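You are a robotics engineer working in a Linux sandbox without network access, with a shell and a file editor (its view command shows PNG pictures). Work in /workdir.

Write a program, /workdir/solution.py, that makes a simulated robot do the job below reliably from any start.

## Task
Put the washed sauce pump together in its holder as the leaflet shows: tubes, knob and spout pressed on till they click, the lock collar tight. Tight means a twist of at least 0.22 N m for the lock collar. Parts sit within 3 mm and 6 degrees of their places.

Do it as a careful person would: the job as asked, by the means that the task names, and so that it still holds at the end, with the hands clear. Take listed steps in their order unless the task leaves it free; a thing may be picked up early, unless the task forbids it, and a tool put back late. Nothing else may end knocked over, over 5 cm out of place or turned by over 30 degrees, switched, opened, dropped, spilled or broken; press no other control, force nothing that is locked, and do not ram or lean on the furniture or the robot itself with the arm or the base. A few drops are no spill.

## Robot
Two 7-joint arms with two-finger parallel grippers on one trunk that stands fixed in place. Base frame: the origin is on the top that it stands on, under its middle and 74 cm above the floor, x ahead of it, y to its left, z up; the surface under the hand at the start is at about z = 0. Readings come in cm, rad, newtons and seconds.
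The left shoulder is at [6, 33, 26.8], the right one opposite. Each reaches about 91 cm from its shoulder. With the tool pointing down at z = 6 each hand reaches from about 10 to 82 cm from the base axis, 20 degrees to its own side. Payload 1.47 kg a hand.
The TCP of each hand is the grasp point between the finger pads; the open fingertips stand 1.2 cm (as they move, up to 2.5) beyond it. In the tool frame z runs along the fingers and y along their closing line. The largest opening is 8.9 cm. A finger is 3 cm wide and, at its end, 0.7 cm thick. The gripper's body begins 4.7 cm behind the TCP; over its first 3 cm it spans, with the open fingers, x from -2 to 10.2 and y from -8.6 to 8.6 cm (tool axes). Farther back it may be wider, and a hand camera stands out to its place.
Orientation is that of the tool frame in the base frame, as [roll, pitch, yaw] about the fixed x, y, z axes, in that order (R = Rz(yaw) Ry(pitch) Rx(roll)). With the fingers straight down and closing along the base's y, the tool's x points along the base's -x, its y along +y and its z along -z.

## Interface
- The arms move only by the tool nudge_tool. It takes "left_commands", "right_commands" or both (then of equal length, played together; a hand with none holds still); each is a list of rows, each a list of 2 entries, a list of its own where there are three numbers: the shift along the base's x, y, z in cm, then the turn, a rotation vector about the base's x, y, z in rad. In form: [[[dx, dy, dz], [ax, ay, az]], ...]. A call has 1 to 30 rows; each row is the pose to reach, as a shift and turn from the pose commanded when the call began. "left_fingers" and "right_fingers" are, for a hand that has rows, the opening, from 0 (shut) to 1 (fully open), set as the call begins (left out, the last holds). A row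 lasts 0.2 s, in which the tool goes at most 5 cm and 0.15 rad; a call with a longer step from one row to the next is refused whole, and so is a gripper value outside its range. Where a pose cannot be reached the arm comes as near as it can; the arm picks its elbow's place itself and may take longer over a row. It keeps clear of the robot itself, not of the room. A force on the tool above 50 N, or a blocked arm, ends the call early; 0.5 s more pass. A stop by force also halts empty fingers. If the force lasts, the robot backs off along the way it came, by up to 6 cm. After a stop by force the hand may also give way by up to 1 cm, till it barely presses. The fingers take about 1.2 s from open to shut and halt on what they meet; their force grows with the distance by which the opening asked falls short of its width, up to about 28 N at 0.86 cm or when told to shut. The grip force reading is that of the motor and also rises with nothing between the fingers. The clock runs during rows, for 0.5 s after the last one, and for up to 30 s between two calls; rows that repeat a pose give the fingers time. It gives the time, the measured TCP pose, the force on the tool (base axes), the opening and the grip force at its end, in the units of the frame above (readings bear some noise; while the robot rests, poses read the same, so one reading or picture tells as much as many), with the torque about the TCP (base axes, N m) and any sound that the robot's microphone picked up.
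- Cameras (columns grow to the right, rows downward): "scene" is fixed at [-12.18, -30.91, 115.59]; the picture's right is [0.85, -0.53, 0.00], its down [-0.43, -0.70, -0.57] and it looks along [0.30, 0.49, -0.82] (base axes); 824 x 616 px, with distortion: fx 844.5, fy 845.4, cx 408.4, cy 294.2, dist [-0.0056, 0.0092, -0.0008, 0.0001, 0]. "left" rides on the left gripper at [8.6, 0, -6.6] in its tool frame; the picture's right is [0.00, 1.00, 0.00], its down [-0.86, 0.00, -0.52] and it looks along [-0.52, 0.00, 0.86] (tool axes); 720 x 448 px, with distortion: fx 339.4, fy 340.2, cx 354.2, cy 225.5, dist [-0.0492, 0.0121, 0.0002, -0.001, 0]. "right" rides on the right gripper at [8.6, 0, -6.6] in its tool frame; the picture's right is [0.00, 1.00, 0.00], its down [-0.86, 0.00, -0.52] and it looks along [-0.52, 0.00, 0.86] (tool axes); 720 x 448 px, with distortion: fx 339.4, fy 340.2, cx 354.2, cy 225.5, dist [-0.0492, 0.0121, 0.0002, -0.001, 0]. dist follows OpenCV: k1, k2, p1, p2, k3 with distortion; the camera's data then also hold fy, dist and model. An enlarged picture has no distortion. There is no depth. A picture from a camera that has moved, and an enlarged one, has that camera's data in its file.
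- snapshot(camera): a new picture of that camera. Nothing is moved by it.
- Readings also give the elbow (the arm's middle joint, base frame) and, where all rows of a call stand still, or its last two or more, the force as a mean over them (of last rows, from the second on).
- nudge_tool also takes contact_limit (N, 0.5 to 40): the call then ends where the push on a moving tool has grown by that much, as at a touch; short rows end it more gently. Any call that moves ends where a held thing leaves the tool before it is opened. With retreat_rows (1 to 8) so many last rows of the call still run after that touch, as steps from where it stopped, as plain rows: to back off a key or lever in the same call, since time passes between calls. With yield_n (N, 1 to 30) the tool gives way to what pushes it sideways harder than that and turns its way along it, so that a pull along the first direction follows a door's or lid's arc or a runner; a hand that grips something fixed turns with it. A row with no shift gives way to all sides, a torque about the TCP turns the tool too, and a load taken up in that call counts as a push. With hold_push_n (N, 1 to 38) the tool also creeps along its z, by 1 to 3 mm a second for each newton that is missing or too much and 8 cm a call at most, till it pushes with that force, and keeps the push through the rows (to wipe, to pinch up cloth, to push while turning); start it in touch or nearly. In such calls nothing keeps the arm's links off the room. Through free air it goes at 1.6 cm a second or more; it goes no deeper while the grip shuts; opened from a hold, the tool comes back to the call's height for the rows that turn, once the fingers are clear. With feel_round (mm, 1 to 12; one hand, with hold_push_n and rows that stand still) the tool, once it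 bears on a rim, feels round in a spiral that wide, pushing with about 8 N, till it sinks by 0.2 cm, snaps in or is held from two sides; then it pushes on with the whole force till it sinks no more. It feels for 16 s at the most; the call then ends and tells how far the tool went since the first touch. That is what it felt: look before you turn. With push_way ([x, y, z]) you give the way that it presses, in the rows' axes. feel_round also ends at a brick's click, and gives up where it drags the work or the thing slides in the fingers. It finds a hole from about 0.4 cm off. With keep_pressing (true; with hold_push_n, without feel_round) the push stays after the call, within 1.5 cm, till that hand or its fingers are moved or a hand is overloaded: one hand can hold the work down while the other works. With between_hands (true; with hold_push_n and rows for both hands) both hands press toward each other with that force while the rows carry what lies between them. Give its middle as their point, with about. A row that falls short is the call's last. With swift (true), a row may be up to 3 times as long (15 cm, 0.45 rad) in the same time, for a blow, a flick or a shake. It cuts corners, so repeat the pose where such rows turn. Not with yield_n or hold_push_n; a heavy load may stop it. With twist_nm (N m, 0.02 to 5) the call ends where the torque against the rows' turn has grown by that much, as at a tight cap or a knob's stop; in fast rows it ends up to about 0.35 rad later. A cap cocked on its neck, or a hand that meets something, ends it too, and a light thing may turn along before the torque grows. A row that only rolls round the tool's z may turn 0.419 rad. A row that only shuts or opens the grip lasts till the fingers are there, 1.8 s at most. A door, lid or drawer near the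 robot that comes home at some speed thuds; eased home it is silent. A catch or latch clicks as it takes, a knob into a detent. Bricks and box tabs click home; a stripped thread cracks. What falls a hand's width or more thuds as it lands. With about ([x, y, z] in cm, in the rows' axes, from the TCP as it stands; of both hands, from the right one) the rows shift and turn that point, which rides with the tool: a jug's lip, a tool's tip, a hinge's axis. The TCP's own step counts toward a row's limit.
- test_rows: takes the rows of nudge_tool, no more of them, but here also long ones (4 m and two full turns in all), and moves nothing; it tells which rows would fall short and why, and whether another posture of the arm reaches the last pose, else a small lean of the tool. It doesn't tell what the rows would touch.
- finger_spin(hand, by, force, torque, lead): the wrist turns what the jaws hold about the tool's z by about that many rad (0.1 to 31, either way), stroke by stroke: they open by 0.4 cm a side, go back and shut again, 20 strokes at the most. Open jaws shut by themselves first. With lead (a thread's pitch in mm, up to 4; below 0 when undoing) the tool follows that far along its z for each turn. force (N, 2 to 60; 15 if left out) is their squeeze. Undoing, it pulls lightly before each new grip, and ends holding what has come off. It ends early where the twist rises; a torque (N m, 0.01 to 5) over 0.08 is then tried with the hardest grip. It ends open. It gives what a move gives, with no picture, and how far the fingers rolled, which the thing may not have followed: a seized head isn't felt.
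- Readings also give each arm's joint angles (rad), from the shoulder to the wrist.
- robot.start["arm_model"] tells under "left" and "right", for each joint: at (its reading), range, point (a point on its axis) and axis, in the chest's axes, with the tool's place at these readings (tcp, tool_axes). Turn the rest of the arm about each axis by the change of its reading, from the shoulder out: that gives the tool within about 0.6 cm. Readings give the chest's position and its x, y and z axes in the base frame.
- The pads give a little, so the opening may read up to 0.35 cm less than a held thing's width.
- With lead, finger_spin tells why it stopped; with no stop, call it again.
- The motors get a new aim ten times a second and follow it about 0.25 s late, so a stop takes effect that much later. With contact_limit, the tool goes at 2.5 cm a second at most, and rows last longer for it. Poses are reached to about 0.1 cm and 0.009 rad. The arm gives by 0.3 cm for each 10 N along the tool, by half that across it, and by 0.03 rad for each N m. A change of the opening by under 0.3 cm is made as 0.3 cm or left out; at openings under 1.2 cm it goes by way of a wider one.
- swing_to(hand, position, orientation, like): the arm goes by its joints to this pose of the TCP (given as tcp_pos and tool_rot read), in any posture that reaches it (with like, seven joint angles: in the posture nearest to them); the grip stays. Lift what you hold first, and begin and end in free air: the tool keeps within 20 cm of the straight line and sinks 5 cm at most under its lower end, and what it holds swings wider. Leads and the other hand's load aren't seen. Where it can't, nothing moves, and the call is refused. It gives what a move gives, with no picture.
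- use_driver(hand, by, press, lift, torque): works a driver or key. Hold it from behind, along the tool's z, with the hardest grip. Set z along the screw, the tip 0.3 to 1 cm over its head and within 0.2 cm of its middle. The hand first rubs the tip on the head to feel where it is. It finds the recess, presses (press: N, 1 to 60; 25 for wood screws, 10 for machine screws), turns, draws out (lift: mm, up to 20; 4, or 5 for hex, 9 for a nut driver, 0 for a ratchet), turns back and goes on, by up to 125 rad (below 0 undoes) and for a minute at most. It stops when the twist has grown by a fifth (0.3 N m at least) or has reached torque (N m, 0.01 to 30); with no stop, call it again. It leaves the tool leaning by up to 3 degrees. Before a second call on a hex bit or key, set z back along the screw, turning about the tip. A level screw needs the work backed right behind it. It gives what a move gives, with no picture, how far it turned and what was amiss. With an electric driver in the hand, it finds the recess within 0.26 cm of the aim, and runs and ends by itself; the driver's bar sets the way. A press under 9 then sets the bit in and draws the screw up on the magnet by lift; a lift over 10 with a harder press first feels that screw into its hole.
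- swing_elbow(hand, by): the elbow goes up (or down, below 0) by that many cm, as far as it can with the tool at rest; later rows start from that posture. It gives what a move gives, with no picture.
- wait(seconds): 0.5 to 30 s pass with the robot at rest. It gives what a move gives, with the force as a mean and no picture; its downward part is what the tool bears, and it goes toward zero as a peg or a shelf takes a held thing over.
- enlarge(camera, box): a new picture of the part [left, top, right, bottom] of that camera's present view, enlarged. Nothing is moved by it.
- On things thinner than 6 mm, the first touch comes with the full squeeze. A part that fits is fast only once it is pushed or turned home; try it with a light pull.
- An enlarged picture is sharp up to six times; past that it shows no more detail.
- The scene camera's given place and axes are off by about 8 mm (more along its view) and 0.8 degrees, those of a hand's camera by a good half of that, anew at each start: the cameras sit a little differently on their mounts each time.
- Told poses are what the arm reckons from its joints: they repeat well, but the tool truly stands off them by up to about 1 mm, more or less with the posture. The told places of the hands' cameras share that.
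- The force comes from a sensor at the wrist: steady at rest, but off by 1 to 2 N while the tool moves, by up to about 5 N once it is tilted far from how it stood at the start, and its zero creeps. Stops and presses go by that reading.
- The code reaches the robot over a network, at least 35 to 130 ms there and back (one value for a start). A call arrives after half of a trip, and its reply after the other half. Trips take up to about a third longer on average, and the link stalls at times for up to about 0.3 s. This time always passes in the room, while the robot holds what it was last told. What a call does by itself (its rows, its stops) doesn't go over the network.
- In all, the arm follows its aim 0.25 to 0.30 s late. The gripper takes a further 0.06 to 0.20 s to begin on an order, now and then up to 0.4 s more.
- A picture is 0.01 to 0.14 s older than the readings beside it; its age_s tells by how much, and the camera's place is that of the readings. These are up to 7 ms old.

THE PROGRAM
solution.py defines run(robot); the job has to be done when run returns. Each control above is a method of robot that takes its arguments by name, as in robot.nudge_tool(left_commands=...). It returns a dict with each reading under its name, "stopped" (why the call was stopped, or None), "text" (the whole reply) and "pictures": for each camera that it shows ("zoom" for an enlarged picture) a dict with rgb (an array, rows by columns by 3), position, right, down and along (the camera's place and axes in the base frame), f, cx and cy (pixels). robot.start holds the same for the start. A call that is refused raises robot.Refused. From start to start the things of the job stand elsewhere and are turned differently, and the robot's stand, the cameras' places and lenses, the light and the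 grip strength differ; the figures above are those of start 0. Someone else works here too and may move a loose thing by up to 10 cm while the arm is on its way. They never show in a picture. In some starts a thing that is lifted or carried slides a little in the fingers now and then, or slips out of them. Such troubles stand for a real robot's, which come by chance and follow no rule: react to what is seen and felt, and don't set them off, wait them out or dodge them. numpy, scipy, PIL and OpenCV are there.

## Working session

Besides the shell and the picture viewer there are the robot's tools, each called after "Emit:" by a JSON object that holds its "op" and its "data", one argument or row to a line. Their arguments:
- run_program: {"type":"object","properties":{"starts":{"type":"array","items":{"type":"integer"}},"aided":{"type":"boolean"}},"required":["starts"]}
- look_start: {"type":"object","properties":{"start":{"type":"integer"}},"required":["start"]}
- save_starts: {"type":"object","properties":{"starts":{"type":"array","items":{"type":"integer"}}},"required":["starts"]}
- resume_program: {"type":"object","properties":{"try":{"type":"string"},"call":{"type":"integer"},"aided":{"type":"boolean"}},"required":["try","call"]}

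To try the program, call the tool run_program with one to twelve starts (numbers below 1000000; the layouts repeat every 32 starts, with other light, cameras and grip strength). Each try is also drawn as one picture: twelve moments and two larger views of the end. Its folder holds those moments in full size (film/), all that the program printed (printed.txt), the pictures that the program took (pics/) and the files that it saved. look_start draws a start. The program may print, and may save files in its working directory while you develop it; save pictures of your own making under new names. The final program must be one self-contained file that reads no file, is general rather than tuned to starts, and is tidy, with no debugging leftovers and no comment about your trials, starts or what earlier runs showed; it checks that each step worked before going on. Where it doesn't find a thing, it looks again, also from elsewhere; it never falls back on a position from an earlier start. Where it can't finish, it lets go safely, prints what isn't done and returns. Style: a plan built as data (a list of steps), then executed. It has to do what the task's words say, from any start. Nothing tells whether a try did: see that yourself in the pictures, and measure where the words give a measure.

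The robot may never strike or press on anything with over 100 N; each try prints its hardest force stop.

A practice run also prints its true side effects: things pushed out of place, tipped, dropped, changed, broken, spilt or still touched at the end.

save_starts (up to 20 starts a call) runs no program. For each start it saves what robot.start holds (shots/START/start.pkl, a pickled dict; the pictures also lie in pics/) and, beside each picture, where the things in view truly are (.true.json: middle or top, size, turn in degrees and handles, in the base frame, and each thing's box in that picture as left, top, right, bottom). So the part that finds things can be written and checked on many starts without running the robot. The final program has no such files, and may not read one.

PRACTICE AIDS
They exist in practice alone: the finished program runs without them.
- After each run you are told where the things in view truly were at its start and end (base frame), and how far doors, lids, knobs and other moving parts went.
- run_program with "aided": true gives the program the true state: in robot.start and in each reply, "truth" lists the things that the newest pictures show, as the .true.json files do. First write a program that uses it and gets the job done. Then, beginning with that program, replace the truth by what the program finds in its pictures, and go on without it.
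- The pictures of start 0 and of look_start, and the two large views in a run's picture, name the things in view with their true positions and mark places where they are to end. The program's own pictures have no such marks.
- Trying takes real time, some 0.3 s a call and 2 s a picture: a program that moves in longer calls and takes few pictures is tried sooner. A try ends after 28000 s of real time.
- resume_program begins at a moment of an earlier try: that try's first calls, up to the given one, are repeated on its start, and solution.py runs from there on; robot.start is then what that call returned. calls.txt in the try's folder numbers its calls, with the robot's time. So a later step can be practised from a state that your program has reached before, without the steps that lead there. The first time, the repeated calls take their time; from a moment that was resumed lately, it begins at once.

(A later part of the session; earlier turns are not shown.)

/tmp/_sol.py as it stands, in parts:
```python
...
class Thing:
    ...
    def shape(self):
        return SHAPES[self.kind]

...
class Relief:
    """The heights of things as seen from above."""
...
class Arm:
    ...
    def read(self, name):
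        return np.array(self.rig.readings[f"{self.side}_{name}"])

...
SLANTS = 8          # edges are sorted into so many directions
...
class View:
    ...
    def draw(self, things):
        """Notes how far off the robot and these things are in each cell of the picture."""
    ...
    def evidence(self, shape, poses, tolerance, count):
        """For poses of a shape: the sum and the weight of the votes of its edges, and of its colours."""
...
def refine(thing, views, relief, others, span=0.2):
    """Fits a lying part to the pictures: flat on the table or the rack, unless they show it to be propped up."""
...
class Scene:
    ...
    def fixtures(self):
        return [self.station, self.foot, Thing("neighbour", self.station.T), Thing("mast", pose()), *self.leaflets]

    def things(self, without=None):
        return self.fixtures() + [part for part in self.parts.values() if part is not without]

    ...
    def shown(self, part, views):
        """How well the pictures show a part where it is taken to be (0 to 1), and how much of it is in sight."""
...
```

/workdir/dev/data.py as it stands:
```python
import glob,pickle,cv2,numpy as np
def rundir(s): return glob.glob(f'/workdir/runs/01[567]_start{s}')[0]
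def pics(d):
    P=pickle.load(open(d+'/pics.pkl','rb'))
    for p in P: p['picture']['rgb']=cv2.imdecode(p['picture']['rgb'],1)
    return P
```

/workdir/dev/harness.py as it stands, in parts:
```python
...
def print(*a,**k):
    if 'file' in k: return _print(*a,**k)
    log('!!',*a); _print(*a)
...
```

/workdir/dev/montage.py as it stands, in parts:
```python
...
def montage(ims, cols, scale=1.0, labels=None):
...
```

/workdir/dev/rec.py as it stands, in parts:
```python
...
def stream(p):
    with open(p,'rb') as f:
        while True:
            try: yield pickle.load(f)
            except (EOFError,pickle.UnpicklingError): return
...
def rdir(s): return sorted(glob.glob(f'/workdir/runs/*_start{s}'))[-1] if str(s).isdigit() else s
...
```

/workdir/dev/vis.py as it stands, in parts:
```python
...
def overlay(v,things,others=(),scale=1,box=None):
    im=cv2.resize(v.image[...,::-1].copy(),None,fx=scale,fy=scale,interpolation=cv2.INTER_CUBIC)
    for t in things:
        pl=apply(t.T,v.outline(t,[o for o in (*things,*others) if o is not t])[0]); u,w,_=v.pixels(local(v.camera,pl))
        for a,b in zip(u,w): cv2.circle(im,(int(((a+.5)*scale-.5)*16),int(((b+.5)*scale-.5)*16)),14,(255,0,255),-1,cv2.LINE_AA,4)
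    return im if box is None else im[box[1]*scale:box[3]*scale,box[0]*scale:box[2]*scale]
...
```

```bash
cd /workdir; cat > /tmp/q.py <<'E'
import sys; sys.path.insert(0,'/workdir/dev')
from rec import *
for s in (160,161,164,167,168,169,170):
    out=[];last=None
    for n,r in enumerate(stream(rdir(s)+'/replies.pkl')):
        T=(r if n==0 else r[1]); T=T.get('truth') if isinstance(T,dict) else None
        b=[t['centre'] for t in T or [] if t['name']=='pump barrel']
        for t in T or []:
            if t['name']=='return spring' and t['centre'][2]>5:
                x=(t['centre'],t['tilt'])
                if x!=last: out.append(f'{n}:{x} b{b[0][:2] if b else ""}')
                last=x
    print(s,*out)
E
python /tmp/q.py; grep -n "SEARCH barrel\|fit barrel\|shown barrel\|APPROACH\|!!" runs/020_start170/log.txt | head -40 | cut -c1-170
```

```text
160 638:([45.5, 34.1, 29.7], 0) b[30.0, 33.6] 639:([35.0, 33.9, 29.8], 0) b[30.0, 33.6] 641:([30.1, 33.8, 17.7], 0) b[30.0, 33.6] 644:([30.1, 33.9, 17.5], 0) b[30.0, 33.6] 645:([30.1, 34.0, 16.7], 0) b[30.0, 33.6] 646:([30.1, 33.9, 15.8], 0) b[30.0, 33.6] 647:([30.1, 33.9, 15.2], 0) b[30.0, 33.6] 648:([30.2, 33.9, 14.7], 0) b[30.1, 33.6] 650:([30.2, 33.9, 14.5], 0) b[30.1, 33.6] 651:([30.2, 33.9, 14.4], 0) b[30.1, 33.6] 652:([30.2, 33.9, 11.7], 1) b[30.1, 33.6] 653:([30.1, 33.8, 6.4], 0) b[30.1, 33.6] 789:([30.0, 33.8, 6.4], 0) b[30.0, 33.6] 836:([30.1, 33.8, 6.4], 0) b[30.1, 33.6] 855:([30.1, 33.8, 6.4], 1) b[30.2, 33.6] 879:([30.1, 33.8, 6.4], 0) b[30.2, 33.6] 902:([30.1, 33.8, 6.4], 1) b[30.2, 33.6] 903:([30.1, 33.8, 6.4], 0) b[30.2, 33.6] 926:([30.1, 33.8, 6.4], 1) b[30.2, 33.6] 932:([30.1, 33.8, 6.4], 0) b[30.2, 33.6] 944:([30.1, 33.8, 6.3], 0) b[30.2, 33.6] 947:([30.1, 33.8, 6.4], 0) b[30.1, 33.6] 988:([30.2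, 33.8, 6.4], 0) b[30.2, 33.5] 995:([30.1, 33.8, 6.4], 0) b[30.2, 33.5]
161 352:([10.9, 61.6, 29.8], 0) b[30.1, 38.6] 353:([34.3, 39.6, 29.7], 0) b[30.1, 38.6] 355:([30.1, 38.6, 17.7], 0) b[30.1, 38.6] 358:([30.2, 38.8, 17.6], 0) b[30.1, 38.6] 359:([30.2, 38.8, 16.6], 0) b[30.1, 38.6] 360:([30.2, 38.8, 15.9], 0) b[30.1, 38.6] 361:([30.2, 38.8, 15.2], 0) b[30.1, 38.6] 362:([30.1, 38.8, 11.8], 0) b[30.1, 38.6] 363:([30.1, 38.7, 6.4], 0) b[30.1, 38.6] 442:([30.1, 38.8, 6.4], 0) b[30.1, 38.6] 449:([30.1, 38.7, 6.4], 0) b[30.1, 38.6] 450:([30.1, 38.8, 6.4], 0) b[30.1, 38.6] 451:([30.1, 38.7, 6.4], 0) b[30.1, 38.5] 478:([30.1, 38.8, 6.4], 0) b[30.1, 38.5] 480:([30.1, 38.7, 6.4], 0) b[30.1, 38.5] 482:([30.2, 38.7, 6.4], 0) b[30.1, 38.5] 488:([30.1, 38.7, 6.4], 0) b[30.0, 38.5] 491:([30.2, 38.7, 6.4], 0) b[30.1, 38.6] 495:([30.2, 38.8, 6.4], 0) b[30.1, 38.6] 528:([30.1, 38.7, 6.4], 0) b[30.1, 38.5] 583:([30.1, 38.7, 6.4], 1) b[30.1, 38.5] 584:([30.1, 38.7, 6.4], 0) b[30.1, 38.5] 611:([30.2, 38.7, 6.4], 0) b[30.1, 38.5] 612:([30.2, 38.7, 6.4], 1) b[30.1, 38.5] 614:([30.2, 38.7, 6.4], 0) b[30.1, 38.5]
164 386:([18.2, 59.2, 29.8], 3) b[30.0, 38.4] 387:([34.2, 39.2, 29.7], 3) b[30.0, 38.4] 389:([30.1, 38.2, 17.7], 3) b[30.0, 38.4] 392:([30.0, 38.2, 17.6], 1) b[30.0, 38.4] 393:([30.0, 38.3, 16.6], 1) b[30.0, 38.4] 394:([30.0, 38.3, 15.9], 1) b[30.0, 38.4] 395:([30.1, 38.3, 15.2], 1) b[30.0, 38.4] 396:([30.1, 38.2, 14.7], 2) b[30.0, 38.4] 399:([30.2, 38.2, 14.7], 3) b[30.0, 38.4] 401:([30.1, 38.2, 14.7], 4) b[30.0, 38.4] 402:([30.1, 38.3, 14.6], 5) b[30.0, 38.4] 403:([30.1, 38.1, 17.8], 5) b[29.9, 38.4] 404:([30.1, 38.2, 17.8], 5) b[29.9, 38.4] 406:([30.0, 38.2, 17.7], 4) b[29.9, 38.4] 407:([30.0, 38.2, 16.8], 4) b[29.9, 38.4] 408:([30.0, 38.1, 16.0], 4) b[29.9, 38.4] 409:([30.0, 38.1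, 15.3], 4) b[29.9, 38.4] 410:([30.1, 38.1, 14.7], 4) b[30.0, 38.4] 411:([30.0, 38.1, 14.7], 4) b[30.0, 38.4] 412:([30.0, 38.2, 14.7], 5) b[30.0, 38.4] 414:([30.1, 38.2, 14.6], 5) b[30.0, 38.4] 415:([30.1, 38.2, 14.6], 6) b[30.0, 38.4] 416:([30.1, 38.3, 14.6], 9) b[30.0, 38.4] 417:([30.0, 38.3, 14.5], 11) b[30.0, 38.3] 418:([30.0, 38.3, 14.5], 13) b[30.0, 38.3] 419:([29.9, 38.3, 14.5], 13) b[30.0, 38.3] 420:([30.0, 38.3, 14.5], 13) b[30.0, 38.3] 421:([30.0, 38.3, 14.5], 14) b[30.0, 38.3] 422:([30.0, 38.3, 14.4], 15) b[30.0, 38.3] 423:([29.9, 38.4, 14.4], 17) b[30.0, 38.3] 424:([30.0, 38.4, 14.3], 19) b[30.0, 38.3] 425:([30.0, 38.3, 14.3], 22) b[30.0, 38.2] 426:([29.9, 38.3, 14.2], 23) b[30.0, 38.2] 428:([30.0, 38.4, 14.0], 23) b[29.9, 38.1] 429:([30.0, 38.4, 14.0], 24) b[30.0, 38.1] 430:([30.0, 38.4, 13.9], 24) b[30.0, 38.1] 431:([30.0, 38.4, 13.8], 24) b[30.0, 38.1] 432:([30.0, 38.4, 13.7], 24) b[30.0, 38.1] 433:([30.0, 38.5, 13.7], 24) b[30.0, 38.2] 434:([29.9, 38.4, 13.7], 24) b[30.0, 38.1] 435:([30.0, 38.4, 13.7], 24) b[30.0, 38.2] 436:([30.0, 38.5, 13.7], 24) b[30.0, 38.2] 437:([30.1, 38.5, 13.7], 24) b[30.0, 38.2] 438:([30.0, 38.6, 13.6], 24) b[30.0, 38.2] 439:([30.1, 38.6, 13.6], 24) b[30.0, 38.2] 440:([30.0, 37.9, 18.0], 20) b[29.9, 38.2] 443:([29.9, 37.6, 17.8], 20) b[29.9, 38.2] 444:([29.9, 37.6, 16.9], 20) b[29.9, 38.2] 445:([29.9, 37.7, 16.1], 20) b[29.9, 38.2] 446:([29.9, 37.8, 15.4], 20) b[29.9, 38.2] 447:([30.0, 37.7, 14.8], 20) b[30.0, 38.2] 448:([30.0, 37.7, 14.7], 20) b[29.9, 38.2] 452:([30.1, 37.7, 14.7], 20) b[30.0, 38.2] 454:([30.0, 37.9, 18.0], 20) b[29.9, 38.2] 457:([29.9, 37.4, 17.9], 20) b[29.9, 38.2] 458:([29.9, 37.4, 17.0], 20) b[29.9, 38.2] 459:([30.0, 37.4, 16.1], 20) b[29.9, 38.2] 460:([30.0, 37.3, 15.5], 20) b[29.9, 38.2] 461:([30.1, 37.3,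 14.8], 20) b[30.0, 38.2] 462:([30.1, 37.4, 14.7], 20) b[30.0, 38.2] 465:([30.1, 37.4, 14.7], 21) b[30.0, 38.2] 467:([30.1, 37.5, 14.7], 22) b[30.0, 38.2] 468:([30.1, 37.9, 18.2], 23) b[29.9, 38.2] 469:([30.0, 37.9, 18.2], 22) b[29.9, 38.2] 471:([30.0, 37.4, 17.9], 22) b[29.9, 38.2] 472:([30.0, 37.4, 17.0], 22) b[29.9, 38.2] 473:([30.1, 37.4, 16.3], 22) b[29.9, 38.2] 474:([30.1, 37.4, 15.6], 22) b[29.9, 38.2] 475:([30.1, 37.4, 14.8], 22) b[30.0, 38.2] 476:([30.2, 37.4, 14.8], 22) b[30.0, 38.2] 479:([30.2, 37.4, 14.7], 22) b[30.0, 38.2] 480:([30.2, 37.4, 14.7], 23) b[30.0, 38.2] 481:([30.1, 37.9, 18.2], 23) b[30.0, 38.2] 484:([30.0, 37.4, 17.9], 23) b[30.0, 38.2] 485:([30.1, 37.4, 17.1], 23) b[30.0, 38.2] 486:([30.1, 37.4, 16.3], 23) b[30.0, 38.2] 487:([30.1, 37.4, 15.6], 23) b[30.0, 38.2] 488:([30.1, 37.4, 14.8], 23) b[30.0, 38.2] 491:([30.1, 37.4, 14.7], 23) b[30.0, 38.2] 492:([30.1, 37.4, 14.7], 24) b[30.0, 38.2] 493:([30.1, 37.5, 14.7], 25) b[30.0, 38.2] 495:([30.0, 37.8, 18.2], 26) b[29.9, 38.2] 498:([30.0, 37.5, 18.0], 26) b[29.9, 38.2] 499:([30.0, 37.5, 17.1], 26) b[29.9, 38.2] 500:([30.1, 37.5, 16.3], 25) b[29.9, 38.2] 501:([30.1, 37.5, 15.7], 25) b[29.9, 38.2] 502:([30.1, 37.6, 14.7], 25) b[30.0, 38.2] 503:([30.1, 37.6, 14.7], 26) b[30.0, 38.2] 504:([30.1, 37.7, 14.7], 26) b[30.0, 38.2] 505:([30.1, 37.6, 14.7], 26) b[30.0, 38.2] 507:([30.1, 37.7, 14.7], 26) b[30.0, 38.2] 508:([30.1, 37.7, 14.6], 28) b[30.0, 38.2] 509:([30.1, 37.7, 18.3], 28) b[29.9, 38.2] 512:([30.1, 37.0, 18.2], 29) b[29.9, 38.2] 513:([30.1, 37.0, 17.3], 29) b[29.9, 38.2] 514:([30.1, 37.1, 16.5], 29) b[29.9, 38.2] 515:([30.1, 37.0, 15.8], 29) b[29.9, 38.2] 516:([30.1, 37.1, 14.9], 29) b[30.0, 38.2] 517:([30.2, 37.1, 14.9], 29) b[30.0, 38.2] 518:([30.1, 37.1, 14.9], 29) b[30.0, 38.2] 519:([30.2,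 37.1, 14.9], 29) b[30.0, 38.2] 523:([29.9, 37.1, 17.7], 29) b[30.0, 38.2] 526:([34.4, 37.8, 30.5], 32) b[30.0, 38.2] 527:([19.7, 71.5, 30.5], 32) b[30.0, 38.2] 605:([30.1, 38.4, 17.8], 0) b[30.0, 38.2] 608:([30.1, 37.9, 17.5], 0) b[30.0, 38.2] 609:([30.1, 37.9, 16.5], 1) b[30.0, 38.2] 610:([30.1, 37.9, 15.7], 1) b[30.0, 38.2] 611:([30.1, 37.9, 15.1], 0) b[30.0, 38.2] 612:([30.1, 38.1, 11.8], 0) b[30.0, 38.2] 613:([30.0, 38.4, 6.4], 0) b[30.0, 38.2] 789:([30.0, 38.3, 6.4], 0) b[30.0, 38.2] 791:([30.0, 38.4, 6.4], 0) b[30.0, 38.3] 818:([30.0, 38.5, 6.4], 0) b[30.0, 38.4] 826:([30.0, 38.4, 6.4], 0) b[30.0, 38.3] 879:([30.0, 38.2, 6.4], 0) b[29.9, 38.3] 1002:([30.0, 38.2, 6.4], 1) b[30.0, 38.4] 1003:([30.0, 38.2, 6.4], 0) b[30.0, 38.4] 1005:([30.0, 38.2, 6.4], 1) b[30.0, 38.4] 1008:([30.0, 38.2, 6.4], 0) b[30.0, 38.4] 1125:([30.0, 38.2, 6.4], 1) b[30.0, 38.4] 1130:([30.0, 38.2, 6.4], 0) b[30.0, 38.4] 1141:([30.0, 38.2, 6.3], 0) b[30.0, 38.4] 1143:([30.0, 38.2, 6.4], 0) b[30.0, 38.4]
167 436:([29.8, 3.3, 17.7], 0) b[30.0, 3.5] 439:([29.9, 3.2, 17.7], 0) b[30.0, 3.5] 440:([29.9, 3.2, 16.8], 0) b[30.0, 3.5] 441:([29.9, 3.2, 16.0], 0) b[30.0, 3.5] 442:([29.9, 3.2, 15.3], 0) b[30.0, 3.5] 443:([29.9, 3.2, 14.7], 0) b[30.0, 3.4] 444:([29.9, 3.2, 14.6], 0) b[30.0, 3.4] 445:([29.9, 3.2, 14.5], 0) b[30.0, 3.4] 446:([29.9, 3.2, 14.4], 0) b[30.0, 3.4] 447:([29.9, 3.4, 11.9], 0) b[30.0, 3.4] 448:([29.8, 3.4, 6.4], 0) b[30.0, 3.4] 548:([29.7, 3.4, 6.4], 0) b[29.9, 3.4] 609:([29.7, 3.3, 6.4], 0) b[29.9, 3.4] 875:([29.7, 3.3, 6.3], 0) b[29.9, 3.4] 876:([29.7, 3.3, 6.4], 0) b[29.9, 3.4]
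168 433:([30.0, 33.5, 17.7], 0) b[30.0, 33.5] 436:([30.1, 33.4, 17.6], 1) b[30.0, 33.5] 437:([30.1, 33.4, 16.6], 1) b[30.0, 33.5] 438:([30.1, 33.4, 15.8], 1) b[30.0, 33.5] 439:([30.0, 33.3, 15.2], 1) b[30.0, 33.5] 440:([30.1, 33.4, 11.7], 1) b[30.0, 33.5] 441:([30.1, 33.4, 6.4], 0) b[30.0, 33.5] 547:([30.2, 33.4, 6.4], 0) b[30.0, 33.4] 689:([30.2, 33.4, 6.3], 0) b[30.1, 33.5] 692:([30.2, 33.4, 6.4], 0) b[30.1, 33.5]
169
170 596:([23.8, 20.7, 5.6], 0) b[20.7, -21.5] 597:([23.9, 20.7, 5.6], 0) b[20.7, -21.5] 964:([30.0, 3.7, 17.7], 0) b[30.0, 3.6] 965:([29.9, 3.7, 17.7], 0) b[30.0, 3.6] 967:([29.9, 3.7, 17.5], 1) b[30.0, 3.6] 968:([29.9, 3.7, 16.6], 1) b[30.0, 3.6] 969:([29.9, 3.7, 15.9], 1) b[30.0, 3.6] 970:([29.9, 3.7, 15.2], 1) b[30.0, 3.6] 971:([29.9, 3.7, 11.7], 1) b[30.0, 3.6] 972:([30.0, 3.7, 6.4], 0) b[30.0, 3.6] 1176:([30.1, 3.7, 6.4], 0) b[30.0, 3.6] 1201:([30.1, 3.7, 6.4], 1) b[30.0, 3.6] 1207:([30.1, 3.7, 6.4], 0) b[30.0, 3.5] 1272:([30.1, 3.7, 6.3], 0) b[30.0, 3.5] 1275:([30.1, 3.7, 6.4], 0) b[30.0, 3.5]
37:  SEARCH barrel 0.54 [21.84  3.81  2.06] lean 87.0 err [-0.06  0.01 -0.04] tilt 87
48:  APPROACH ball True w 1.3 open 3.3 tilt 0
77:  APPROACH ball True w 1.3 open 2.5 tilt 0
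109:  APPROACH cover False w 6.3 open 8.3 tilt 26
133:  APPROACH barrel False w 3.6 open 5.4 tilt 3
135:  fit barrel q 0.54 moved [-0.12  0.16 -0.35] [1.6 0.7 0. ] at [21.72  3.97  1.71] lean 85.3 err [-0.18  0.17 -0.39] tilt 87
136:  fit barrel q 0.48 moved [ 0.03 -0.11  0.  ] [ 0.  -0.  -0.4] at [21.76  3.86  2.05] lean 87.0 err [-0.14  0.06 -0.05] tilt 87
137:  shown barrel 0.27 sight 0.62 views 1
138:!! lay_ready barrel: the barrel is not where it was
181:  SEARCH barrel 0.53 [21.83  3.82  2.06] lean 87.0 err [-0.07  0.02 -0.04] tilt 87
184:  APPROACH barrel False w 3.6 open 5.4 tilt 3
186:  fit barrel q 0.54 moved [-0.1   0.15 -0.37] [1.6 0.9 0.2] at [21.73  3.96  1.69] lean 85.2 err [-0.17  0.16 -0.41] tilt 87
187:  fit barrel q 0.47 moved [ 0.04 -0.12  0.  ] [ 0.  -0.  -0.4] at [21.77  3.84  2.05] lean 87.0 err [-0.13  0.04 -0.05] tilt 87
188:  shown barrel 0.26 sight 0.62 views 1
189:!! lay_ready barrel: the barrel is not where it was
226:  SEARCH barrel 0.54 [21.83  3.83  2.05] lean 87.0 err [-0.07  0.03 -0.05] tilt 87
229:  APPROACH barrel False w 3.6 open 5.4 tilt 3
231:  fit barrel q 0.55 moved [-0.11  0.15 -0.38] [1.6 0.8 0.2] at [21.72  3.97  1.67] lean 85.2 err [-0.18  0.17 -0.43] tilt 87
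232:  fit barrel q 0.45 moved [ 0.03 -0.12  0.  ] [ 0.  -0.  -0.4] at [21.75  3.86  2.05] lean 87.0 err [-0.15  0.06 -0.05] tilt 87
233:  shown barrel 0.25 sight 0.62 views 1
234:!! lay_ready barrel: the barrel is not where it was
277:  SEARCH barrel 0.53 [21.83  3.83  2.05] lean 87.0 err [-0.07  0.03 -0.05] tilt 87
280:  APPROACH barrel False w 3.6 open 5.4 tilt 3
282:  fit barrel q 0.55 moved [-0.13  0.11 -0.34] [1.6 0.7 0.1] at [21.71  3.94  1.71] lean 85.3 err [-0.19  0.14 -0.39] tilt 87
283:  fit barrel q 0.49 moved [ 0.03 -0.12  0.  ] [-0.  -0.  -0.3] at [21.74  3.82  2.05] lean 87.0 err [-0.16  0.02 -0.05] tilt 87
284:  shown barrel 0.27 sight 0.62 views 1
285:!! lay_ready barrel: the barrel is not where it was
322:  SEARCH barrel 0.53 [21.84  3.81  2.05] lean 87.0 err [-0.06  0.01 -0.05] tilt 87
325:  APPROACH barrel False w 3.6 open 5.4 tilt 3
327:  fit barrel q 0.55 moved [-0.14  0.16 -0.35] [1.7 0.8 0.1] at [21.71  3.97  1.7 ] lean 85.1 err [-0.19  0.17 -0.4 ] tilt 87
328:  fit barrel q 0.49 moved [ 0.04 -0.12  0.  ] [-0.   0.  -0.4] at [21.74  3.85  2.05] lean 87.0 err [-0.16  0.05 -0.05] tilt 87
329:  shown barrel 0.26 sight 0.62 views 1
330:!! lay_ready barrel: the barrel is not where it was
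373:  SEARCH barrel 0.53 [21.84  3.81  2.05] lean 87.0 err [-0.06  0.01 -0.05] tilt 87
376:  APPROACH barrel False w 3.6 open 5.4 tilt 3
378:  fit barrel q 0.54 moved [-0.12  0.16 -0.35] [1.6 0.8 0.1] at [21.71  3.97  1.7 ] lean 85.2 err [-0.19  0.17 -0.4 ] tilt 87
379:  fit barrel q 0.48 moved [ 0.04 -0.11  0.  ] [-0.  -0.  -0.5] at [21.75  3.86  2.05] lean 87.0 err [-0.15  0.06 -0.05] tilt 87
380:  shown barrel 0.27 sight 0.62 views 1
381:!! lay_ready barrel: the barrel is not where it was
418:  SEARCH barrel 0.53 [21.84  3.8   2.05] lean 87.0 err [-0.06 -0.   -0.05] tilt 87
```

```bash
cd /workdir; cat > dev/v2.py <<'E'
"""overlay of all known parts on pictures: python dev/v2.py START n..."""
exec(open('/workdir/dev/vis.py').read()); from rec import *
R=Run(sys.argv[1],S); ims=[]
for n in map(int,sys.argv[2:]):
    n=min(R.states,key=lambda k:abs(k-n))
    B,v,tr=R.at(n); sc=B.scene; th=list(sc.parts.values())+([B.arm.held] if B.arm.load else [])
    ims.append(cv2.resize(overlay(v,th,sc.fixtures()),(720,448))); print(n)
cv2.imwrite('/tmp/v.png',montage(ims,2,labels=sys.argv[2:]))
E
python dev/v2.py 170 130 550; sed -n 418,520p runs/020_start170/log.txt | grep -v snapshot | grep "^ \|^!\|^=" | cut -c1-150 | head -50
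```

```text
130
551
  SEARCH barrel 0.53 [21.84  3.8   2.05] lean 87.0 err [-0.06 -0.   -0.05] tilt 87
  APPROACH barrel False w 3.6 open 5.4 tilt 3
  fit barrel q 0.55 moved [-0.11  0.15 -0.35] [1.6 0.8 0.1] at [21.73  3.95  1.7 ] lean 85.2 err [-0.17  0.15 -0.4 ] tilt 87
  fit barrel q 0.49 moved [ 0.03 -0.11  0.  ] [ 0.  -0.  -0.4] at [21.76  3.83  2.05] lean 87.0 err [-0.14  0.03 -0.05] tilt 87
  shown barrel 0.26 sight 0.62 views 1
!! lay_ready barrel: the barrel is not where it was
== lay_ready barrel call 487 cpu 95
  shown tube 0.58 sight 5.34 views 12
  shown knob 0.73 sight 5.16 views 12
  shown spout 0.58 sight 6.71 views 12
  shown plunger 0.60 sight 8.41 views 12
  shown ring 0.68 sight 6.54 views 12
  shown ring 0.66 sight 5.11 views 12
  shown collar 0.68 sight 3.77 views 12
  shown spring 0.58 sight 5.69 views 12
  shown cover 0.75 sight 4.81 views 12
  SEARCH barrel 0.54 [21.83  3.82  2.05] lean 87.0 err [-0.07  0.02 -0.05] tilt 87
  APPROACH barrel False w 3.6 open 5.4 tilt 3
  fit barrel q 0.53 moved [-0.1   0.15 -0.35] [1.6 0.8 0.2] at [21.74  3.96  1.7 ] lean 85.2 err [-0.16  0.16 -0.4 ] tilt 87
  fit barrel q 0.48 moved [ 0.03 -0.12  0.  ] [-0.  -0.  -0.4] at [21.77  3.85  2.05] lean 87.0 err [-0.13  0.05 -0.05] tilt 87
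  shown barrel 0.50 sight 0.63 views 1
  fit barrel q 0.76 moved [ 0.09  0.1  -0.11] [-0.2  0.2  0.1] at [17.23  1.61  3.41] lean 87.0 err [-0.07  0.01 -0.09] tilt 87
  fit barrel q 0.66 moved [ 0.3  -0.   -0.13] [0.4 0.1 0.6] at [17.6   1.43  1.92] lean 87.4 err [-0.   -0.07 -0.18] tilt 87
  fit barrel q 0.57 moved [-0.    0.03  0.  ] [ 0.   0.  -0.1] at [17.6   1.47  2.05] lean 87.0 err [-0.   -0.03 -0.05] tilt 87
  shown barrel 0.57 sight 0.63 views 1
  APPROACH barrel False w 3.6 open 5.4 tilt 27
  fit barrel q 0.58 moved [-0.08  0.18 -0.06] [-0.2  0.1 -0.1] at [17.51  1.65  1.99] lean 86.8 err [-0.09  0.15 -0.11] tilt 87
  fit barrel q 0.56 moved [-0.   -0.04  0.  ] [ 0. -0.  0.] at [17.51  1.61  2.05] lean 87.0 err [-0.09  0.11 -0.05] tilt 87
  shown barrel 0.53 sight 0.63 views 1
  fit barrel q 0.78 moved [ 0.15 -0.06  0.07] [ 0.6 -0.4 -0.2] at [ 20.78 -21.36   6.48] lean 0.8 err [-0.02  0.14 -0.22] tilt 0
  fit barrel q 0.60 moved [-0.14  0.05 -0.36] [0.2 1.8 0. ] at [ 20.62 -21.45   4.59] lean 1.8 err [-0.08  0.05 -0.41] tilt 0
  fit barrel q 0.48 moved [-0.02 -0.01  0.  ] [ 0.  0. -0.] at [ 20.61 -21.46   4.95] lean 0.0 err [-0.09  0.04 -0.05] tilt 0
  shown barrel 0.46 sight 0.58 views 1
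== lay_ready plunger call 586 cpu 108
== lay_ready spring call 586 cpu 108
```

View /tmp/v.png

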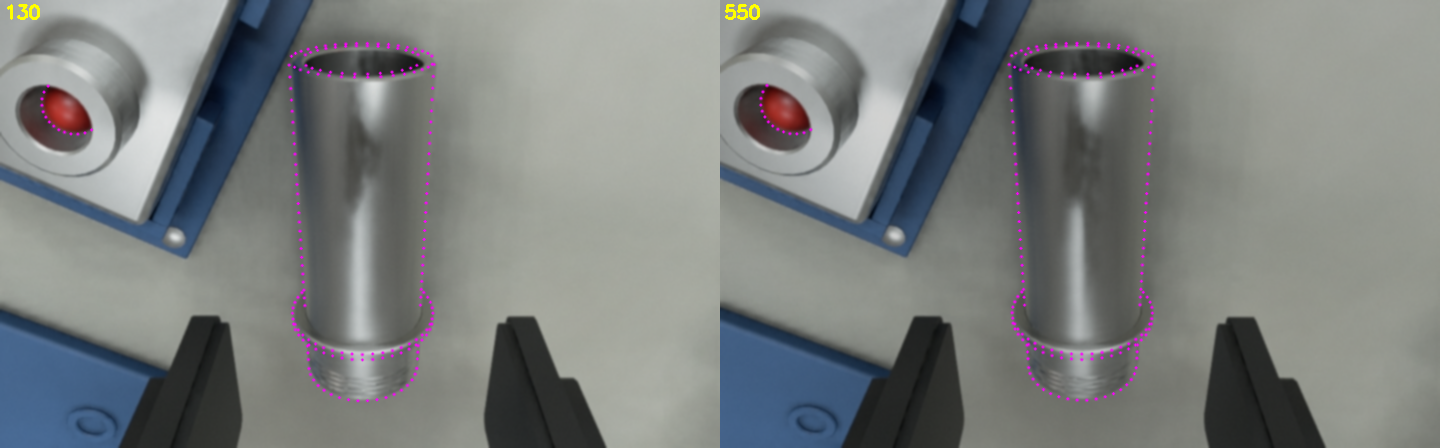

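```bash
cd /workdir; cat > /tmp/q.py <<'E'
exec(open('/workdir/dev/vis.py').read()); from rec import *
R=Run(170,S); ims=[]
for n in (130,551):
    B,v,tr=R.at(n); sc=B.scene; part=sc.parts['barrel']; others=sc.things(without=part)
    refine(part,[v],Relief(others),others,span=0.3); v.draw(others)
    print(n,sc.shown(part,[v]),v.evidence(part.shape,part.T[None],0.06,400).ravel(),part.shape.edge_count)
    ims+= [cv2.cvtColor((v.edges[SLANTS]<2).astype(np.uint8)*255,cv2.COLOR_GRAY2BGR), cv2.resize(cv2.cvtColor(v.colours['steel'],cv2.COLOR_GRAY2BGR),(720,448))]
cv2.imwrite('/tmp/v.png',montage([cv2.resize(i,(720,448)) for i in ims],2))
E
python /tmp/q.py
```

```text
130 (np.float64(0.2742784609611741), 0.62) [ 76.33 217.32  18.    18.  ] 300
551 (np.float64(0.49543481082230295), 0.6266666666666667) [124.75 218.9   18.    18.  ] 300
```

View /tmp/v.png

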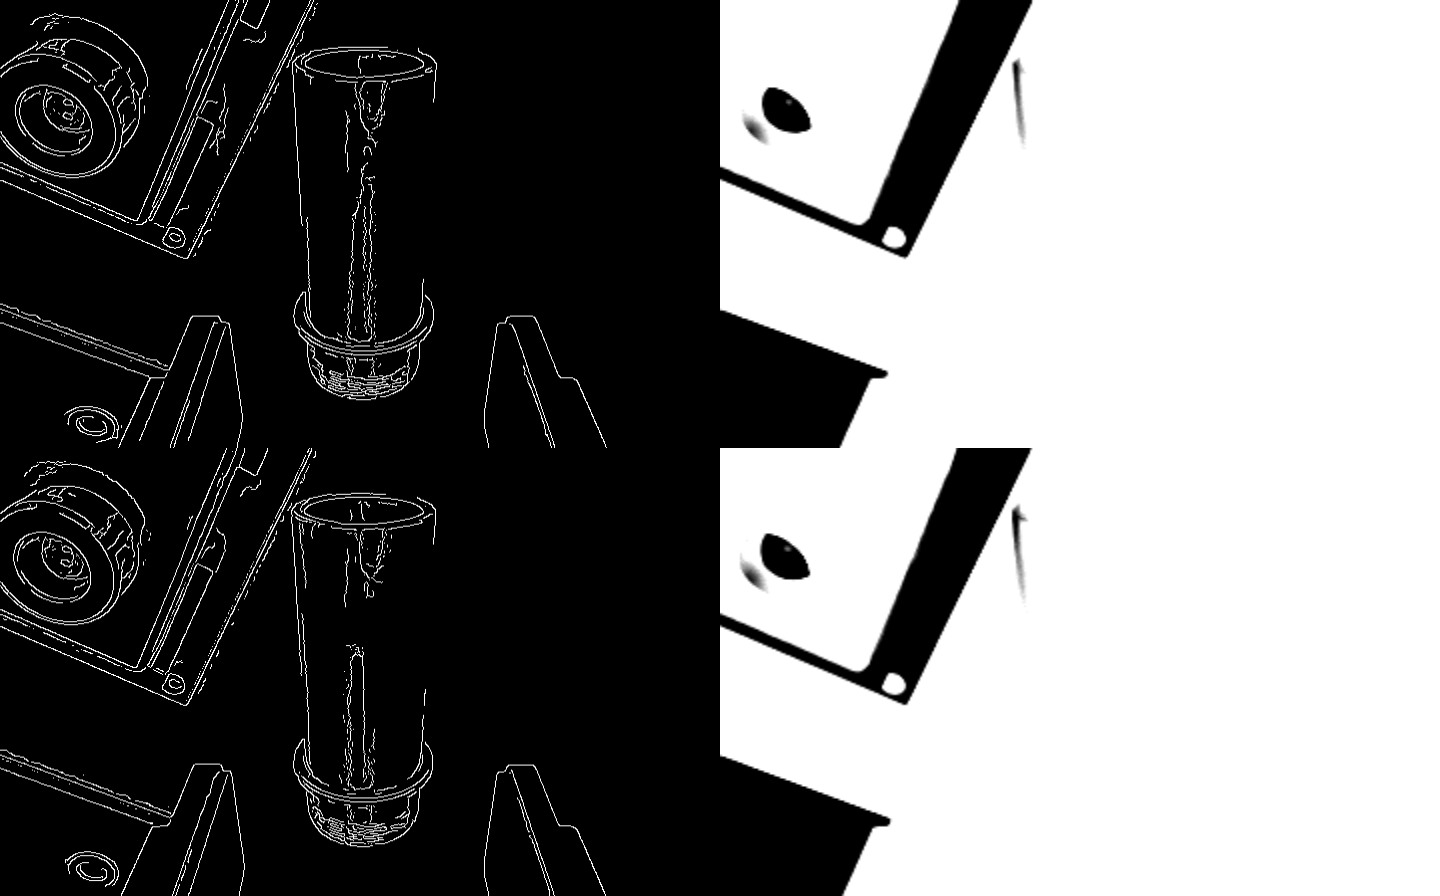

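```bash
cd /workdir; awk '/^== press_on barrel/{f=1} f{print} /^== press_on tube/{exit}' runs/020_start170/log.txt | grep -v "snapshot\|shown\|enlarge\| fit " | sed -e 's/ F .* w / w /' | cut -c1-230 | head -90; grep -B22 "no way to the part" runs/020_start167/log.txt | sed -e 's/ F .* w / w /' | cut -c1-200 | head -10
```

```text
== press_on barrel call 606 cpu 115
607 t783 nul 1  p 16.18 4.1 14.54 r -3.14 -0.011 -1.824 w 4.12  
608 t784 nul 1 fingers=0.63 p 16.16 4.11 14.52 r -3.142 -0.009 -1.824 w 5.64  
610 t786 nul 7  p 16.18 4.08 30.04 r -3.14 -0.003 -1.826 w 5.64  
611 t788 swl 0  p 16.89 -7.59 30.01 r 3.14 0.004 -1.574 w 5.64  
612 test left left hand would fall short: row 7, 8, 9, 10, 11 (row 7: the arm would meet the other arm; short by 3.1 cm and 0.035 rad; another posture of the arm reaches the last pose)
614 t789 nul 3  p 16.91 -7.55 30.01 r 3.14 0.004 -1.574 w 5.64  
615 t790 swl 0  p 16.91 -7.55 30.0 r 3.14 0.003 -1.307 w 5.64  
616 test left left hand would fall short: row 7, 8, 9, 10, 11 (row 7: the arm would meet the other arm; short by 3.4 cm and 0.0 rad; another posture of the arm reaches the last pose)
618 t792 nul 3  p 16.89 -7.56 30.0 r 3.14 0.003 -1.309 w 5.64  
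619 t794 swl 0  p 16.88 -7.57 29.99 r -3.14 0.002 -2.88 w 5.64  
621 t796 nul 3  p 16.88 -7.58 29.99 r -3.14 0.002 -2.878 w 5.64  
622 t799 swl 0  p 16.89 -7.55 29.96 r -3.141 0.003 -1.047 w 5.64  
623 test left left hand would fall short: row 6, 7, 8, 9, 10, 11 (row 6: the arm would meet the other arm; short by 0.5 cm and 0.0 rad; another posture of the arm reaches the last pose)
625 t800 nul 3  p 16.9 -7.55 29.96 r -3.141 0.003 -1.049 w 5.64  
626 t803 swl 0  p 16.89 -7.57 30.03 r -3.138 0.004 3.141 w 5.64  
627 test left left hand would fall short: row 7, 8 (row 7: the arm would meet the other arm; short by 0.5 cm and 0.0 rad; another posture of the arm reaches the last pose)
629 t805 nul 3  p 16.89 -7.57 30.03 r -3.138 0.004 3.141 w 5.64  
630 t808 swl 0  p 16.9 -7.54 29.98 r 3.142 0.004 -0.786 w 5.64  
  APPROACH barrel True None
631 test left left hand would fall short: row 6, 7, 8, 9, 10, 11 (row 6: the arm would meet the other arm; short by 0.4 cm and 0.017 rad; another posture of the arm reaches the last pose)
633 t812 nul 3  p 16.91 -7.54 29.98 r 3.142 0.004 -0.787 w 5.64  
634 t813 swl 0  p 16.86 -7.61 29.97 r -3.14 0.004 -1.312 w 5.64  
635 test left left hand would fall short: row 7, 8, 9, 10, 11 (row 7: the arm would meet the other arm; short by 3.2 cm and 0.0 rad; another posture of the arm reaches the last pose)
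637 t815 nul 3  p 16.86 -7.61 29.98 r -3.14 0.003 -1.309 w 5.64  
638 t818 swl 0  p 16.91 -7.55 29.97 r 3.14 0.0 -2.878 w 5.64  
640 t819 nul 3  p 16.89 -7.55 29.96 r 3.14 0.0 -2.88 w 5.64  
641 t822 swl 0  p 16.89 -7.56 30.01 r 3.138 0.0 -1.046 w 5.64  
642 test left left hand would fall short: row 6, 7, 8, 9, 10, 11 (row 6: the arm would meet the other arm; short by 0.5 cm and 0.0 rad; another posture of the arm reaches the last pose)
644 t824 nul 3  p 16.88 -7.56 30.01 r 3.138 0.0 -1.047 w 5.64  
645 t827 swl 0  p 16.86 -7.57 29.99 r -3.142 0.0 -3.14 w 5.64  
646 test left left hand would fall short: row 7, 8 (row 7: the arm would meet the other arm; short by 0.8 cm and 0.0 rad; another posture of the arm reaches the last pose)
648 t829 nul 3  p 16.86 -7.57 29.99 r -3.142 0.0 -3.138 w 5.64  
649 t832 swl 0  p 16.9 -7.56 30.0 r 3.14 0.0 -0.785 w 5.64  
651 t834 nul 3  p 16.9 -7.55 30.01 r 3.138 0.0 -0.787 w 5.64  
652 t837 swl 0  p 16.89 -7.56 29.99 r -3.14 0.0 2.878 w 5.64  
  APPROACH barrel False None
653 t848 nul 1 fingers=0.0 p 16.89 -7.56 29.99 r -3.14 0.0 2.88 w 0.0  
655 t851 nul 12  p 25.79 -21.83 8.27 r -3.03 -0.44 -2.421 w 0.0  
656 t854 nul 11 limit=4 p 25.79 -21.73 4.16 r -3.032 -0.44 -2.42 w 0.0  
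657 t860 nul 26 limit=7 p 18.52 -23.78 4.22 r -3.03 -0.44 -2.421 w 0.0  
658 t860 nul 1  p 19.0 -23.62 4.19 r -3.03 -0.44 -2.421 w 0.0  
659 t862 nul 2  p 19.04 -23.57 8.24 r -3.03 -0.44 -2.421 w 0.0  
!! press_on barrel: the arm found no way to the part
== press_on barrel call 659 cpu 129
660 t862 nul 7  p 19.06 -23.56 9.5 r -3.03 -0.44 -2.421 w 0.0  {'left hand out of reach, approached as far as the arm can': 'row 1 (row 1: the arm would meet the other arm; short by 1.8 cm and 0.0 rad)'}
661 t864 nul 1 fingers=1.0 p 19.08 -23.57 9.52 r -3.03 -0.44 -2.421 w 8.84  
662 test left left hand would fall short: row 2, 3, 4, 5, 6, 7, 8, 9, 10 (row 2: the arm would meet the other arm; short by 3.3 cm and 0.052 rad; another posture of the arm reaches the last pose)
663 t866 nul 6  p 19.08 -23.57 9.52 r -3.03 -0.44 -2.421 w 8.84  {'left hand out of reach, approached as far as the arm can': 'row 1 (row 1: the arm would meet the other arm; short by 3.4 cm and 0.0 rad)'}
664 t868 swl 0  p 45.99 29.49 30.0 r 3.14 0.0 -2.784 w 8.84  
666 t871 nul 3  p 45.98 29.5 31.0 r 3.14 0.0 -2.784 w 8.84  
670 t874 nul 9  p 30.69 17.8 30.98 r 3.14 0.004 3.138 w 8.84  
674 t878 nul 8  p 24.58 1.57 30.96 r 3.14 0.004 3.14 w 8.84  
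678 t881 nul 3  p 24.61 1.58 30.02 r 3.141 0.002 3.14 w 8.88  
679 t882 swl 0  p 20.26 -6.5 29.96 r 3.141 0.0 3.141 w 8.84  
681 t884 nul 6  p 24.57 -18.42 30.91 r 3.141 -0.002 3.141 w 8.84  
685 t888 nul 7  p 40.63 -18.42 31.01 r -3.14 0.0 3.141 w 8.88  
689 t893 nul 15  p 32.94 -8.46 31.04 r -3.141 -0.002 -1.574 w 8.84  
693 t898 nul 15  p 42.45 -17.15 30.99 r -3.141 0.002 0.002 w 8.84  
697 t902 nul 8  p 22.91 -18.37 31.01 r -3.141 0.002 0.0 w 8.88  
701 t906 nul 11  p 43.41 1.61 31.02 r 3.14 0.002 0.0 w 8.84  
705 t910 nul 8  p 30.07 16.85 30.96 r -3.141 0.002 0.0 w 8.88  
709 t912 nul 3  p 30.09 16.8 30.02 r -3.141 0.002 0.0 w 8.84  
710 t914 swl 0  p 43.44 21.56 30.05 r 3.138 0.0 -0.002 w 8.88  
712 t915 nul 3  p 43.34 21.57 31.04 r 3.138 -0.002 -0.002 w 8.84  
716 t920 nul 15  p 32.91 19.57 30.94 r 3.138 -0.002 1.571 w 8.84  
  SEARCH barrel 0.55 [ 12.01 -16.51   2.06] lean 87.0 err [-0.09  0.09 -0.04] tilt 87
719 t928 nul 1 fingers=0.63 p 32.93 19.57 30.95 r 3.138 0.0 1.571 w 5.56  
721 t929 nul 3  p 32.94 19.59 30.0 r 3.138 -0.002 1.571 w 5.56  
722 t934 swl 0  p 9.1 -8.91 30.03 r 3.138 -0.002 -2.841 w 5.56  
724 t935 nul 3  p 9.13 -8.9 30.04 r 3.138 -0.002 -2.84 w 5.56  
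725 t936 swl 0  p 9.94 -8.82 30.03 r 3.138 -0.002 -2.838 w 5.56  
727 t938 nul 3  p 9.92 -8.83 30.03 r 3.138 -0.002 -2.84 w 5.56  
728 t939 swl 0  p 8.91 -8.88 30.02 r 3.14 0.0 -2.84 w 5.56  
730 t940 nul 3  p 8.94 -8.88 30.02 r 3.138 -0.002 -2.84 w 5.56  
731 t941 swl 0  p 9.76 -8.83 30.04 r 3.138 -0.002 -2.838 w 5.56  
733 t943 nul 3  p 9.73 -8.83 30.04 r 3.138 -0.002 -2.84 w 5.56  
734 t947 swl 0  p 8.72 -8.9 30.01 r 3.138 0.001 0.307 w 5.56  
736 t949 nul 3  p 8.76 -8.9 30.01 r 3.138 0.001 0.307 w 5.56  
737 t953 swl 0  p 10.99 -8.67 29.98 r 3.138 -0.001 -2.836 w 5.56  
  APPROACH barrel False None
738 t960 nul 1 fingers=0.0 p 11.02 -8.69 29.98 r 3.138 -0.002 -2.834 w 0.0  
739 test left left hand would fall short: row 4, 5, 6, 7, 8, 9, 10, 11, 12, 13, 14, 15, 16, 17 (row 4: the arm would meet the other arm; short by 1.6 cm and 0.192 rad; another posture of the arm reaches the last po
741 t961 nul 3  p 11.02 -8.69 29.98 r 3.14 -0.002 -2.834 w 0.0  
742 t965 swl 0  p 17.73 -7.32 30.0 r 3.141 0.005 0.305 w 0.0  
744 t968 nul 12  p 20.48 -16.87 7.0 r 3.059 -0.058 0.307 w 0.0  
745 t971 nul 10 limit=4 p 20.48 -16.85 2.98 r 3.059 -0.058 0.307 w 0.0  
746 t977 nul 25 limit=7 p 12.95 -16.86 3.02 r 3.059 -0.058 0.307 w 0.0  
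747 t978 nul 1  p 13.43 -16.85 2.99 r 3.059 -0.058 0.307 w 0.0  
748 t979 nul 2  p 13.47 -16.82 6.97 r 3.059 -0.058 0.307 w 0.0  
565 test left left hand would fall short: row 8, 9, 10, 11, 12 (row 8: the arm would meet the other arm; short by 0.4 cm and 0.0 rad; another posture of the arm reaches the last pose)
567 t741 nul 10  p 10.79 -14.18 8.9 r 3.141 0.005 -0.871 w 7.59  
  APPROACH cover False w 5.6 open 7.6 tilt 0
569 enlarge camera=left box=[144, 0, 576, 269]
  fit cover q 0.91 moved [-0.07 -0.05 -0.07] [-0.4  0.3 -0. ] at [ 13.29 -17.27   0.33] lean 0.5 err [-0.11 -0.07 -0.07] tilt 0
  fit cover q 0.90 moved [ 0.03 -0.04  0.  ] [-0.  0.  0.] at [ 13.32 -17.3    0.4 ] lean 0.0 err [-0.08 -0.1   0.  ] tilt 0
  shown cover 0.85 sight 0.56 views 1
570 t744 nul 2 limit=4 p 10.77 -14.21 4.84 r 3.141 0.005 -0.869 w 7.59  
571 t747 nul 7 limit=4 p 10.75 -14.24 2.34 r 3.141 0.005 -0.869 w 7.59  
572 t748 nul 1 fingers=0.52 p 10.75 -14.25 2.37 r 3.141 0.005 -0.869 w 5.64  
```

```bash
cd /workdir; python - <<'E'
import cv2
im=cv2.imread('runs/020_start170/film.png'); print(im.shape)
import glob; fs=sorted(glob.glob('runs/020_start170/film/*')); print(fs)
a=cv2.imread(fs[5]); b=cv2.imread('start0/pics/000_scene.png'); print(a.shape)
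a=cv2.resize(a,(int(a.shape[1]*616/a.shape[0]),616))
cv2.imwrite('/tmp/v.png',cv2.hconcat([a,b]))
E
cat dev/plantest.py; cat dev/data.py dev/lib.py
```

```text
(1000, 1280, 3)
['runs/020_start170/film/00_0s.png', 'runs/020_start170/film/01_41s.png', 'runs/020_start170/film/02_107s.png', 'runs/020_start170/film/03_176s.png', 'runs/020_start170/film/04_280s.png', 'runs/020_start170/film/05_439s.png', 'runs/020_start170/film/06_609s.png', 'runs/020_start170/film/07_837s.png', 'runs/020_start170/film/08_1030s.png', 'runs/020_start170/film/09_1268s.png', 'runs/020_start170/film/10_1481s.png', 'runs/020_start170/film/11_1792s.png']
(400, 640, 3)
exec(open('/workdir/dev/vis.py').read())
def scene_for(s):
    d=rundir(s); R=FakeRobot(d); B=Builder(R); sc=B.scene
    f=pickle.load(open(f'/workdir/dev/found/{s}.pkl','rb'))
    if 'readings' not in f:
        f['readings']={k:v for k,v in pics(d)[-1]['readings'].items() if k!='pictures'}; pickle.dump(f,open(f'/workdir/dev/found/{s}.pkl','wb'))
    B.rig.readings.update(f['readings']); B.arm.aim=B.arm.tool
    sc.station,sc.foot=Thing('station',f['station']),Thing('foot',f['station']); sc.leaflets=[Thing('leaflet',f['leaflet'])]
    sc.parts={n:Thing(*p) for n,p in f['parts'].items()}
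    return B
def simulate(B,label,verbose=True):
    sc,H=B.scene,B.handler; out=[]; t0=time.time(); st={}
    def take(name,fitting):
        part=sc.parts[name]
        for c,g in itertools.islice(H.grasps(part,False,sc.things(without=part)),40):
            pl=next(H.good_places(part,g),None)
            if pl is not None:
                out.append(f"{name} {np.degrees(lean(part.T)):.0f}>{np.degrees(lean(pl)):.0f} c{c:.1f} g{(g.opening-g.width)/2:.1f} t{np.degrees(np.pi-lean(part.T@g.T)):.0f}/{np.degrees(np.pi-lean(pl@g.T)):.0f}"+(f' w{g.width}' if g.width!=FITTING[part.kind][0] else ''))
                part.T=pl; return True
        out.append(f'({name} none)'); return False
    H.take=take; H.set_down=lambda:None; H.locate=lambda n:None
    for step in PLAN[1:]:
        try:
            if step.action=='clear_foot': B.clear_foot(step); continue
            H.make_handy(step.part)
            if step.onto: sc.parts[step.part].T=sc.seat(step.part); sc.built.add(step.part)
            elif step.part==PLAN[[p.action for p in PLAN].index('press_on')-1].part: out.append('#')
        except (Trouble,KeyError) as e: out.append(f'**{e}**'); break
    bad='**' in ''.join(out)
    print(label,f'{time.time()-t0:.0f}s',' | '.join(out) if verbose or bad else len(out)-1,flush=True); return bad
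if __name__=='__main__':
    for s in sys.argv[1:]: simulate(scene_for(int(s)),s)
import glob,pickle,cv2,numpy as np
def rundir(s): return glob.glob(f'/workdir/runs/01[567]_start{s}')[0]
def pics(d):
    P=pickle.load(open(d+'/pics.pkl','rb'))
    for p in P: p['picture']['rgb']=cv2.imdecode(p['picture']['rgb'],1)
    return P
import glob,sys,os,types,pickle,json
def load(files=None,extra=''):
    src=''.join(open(f).read() for f in (files or sorted(glob.glob('/workdir/src/[a-z]_*.py'))))+extra
    open('/tmp/_sol.py','w').write(src)
    m=types.ModuleType('sol'); sys.modules['sol']=m; exec(compile(src,'/tmp/_sol.py','exec'),m.__dict__); return m
```

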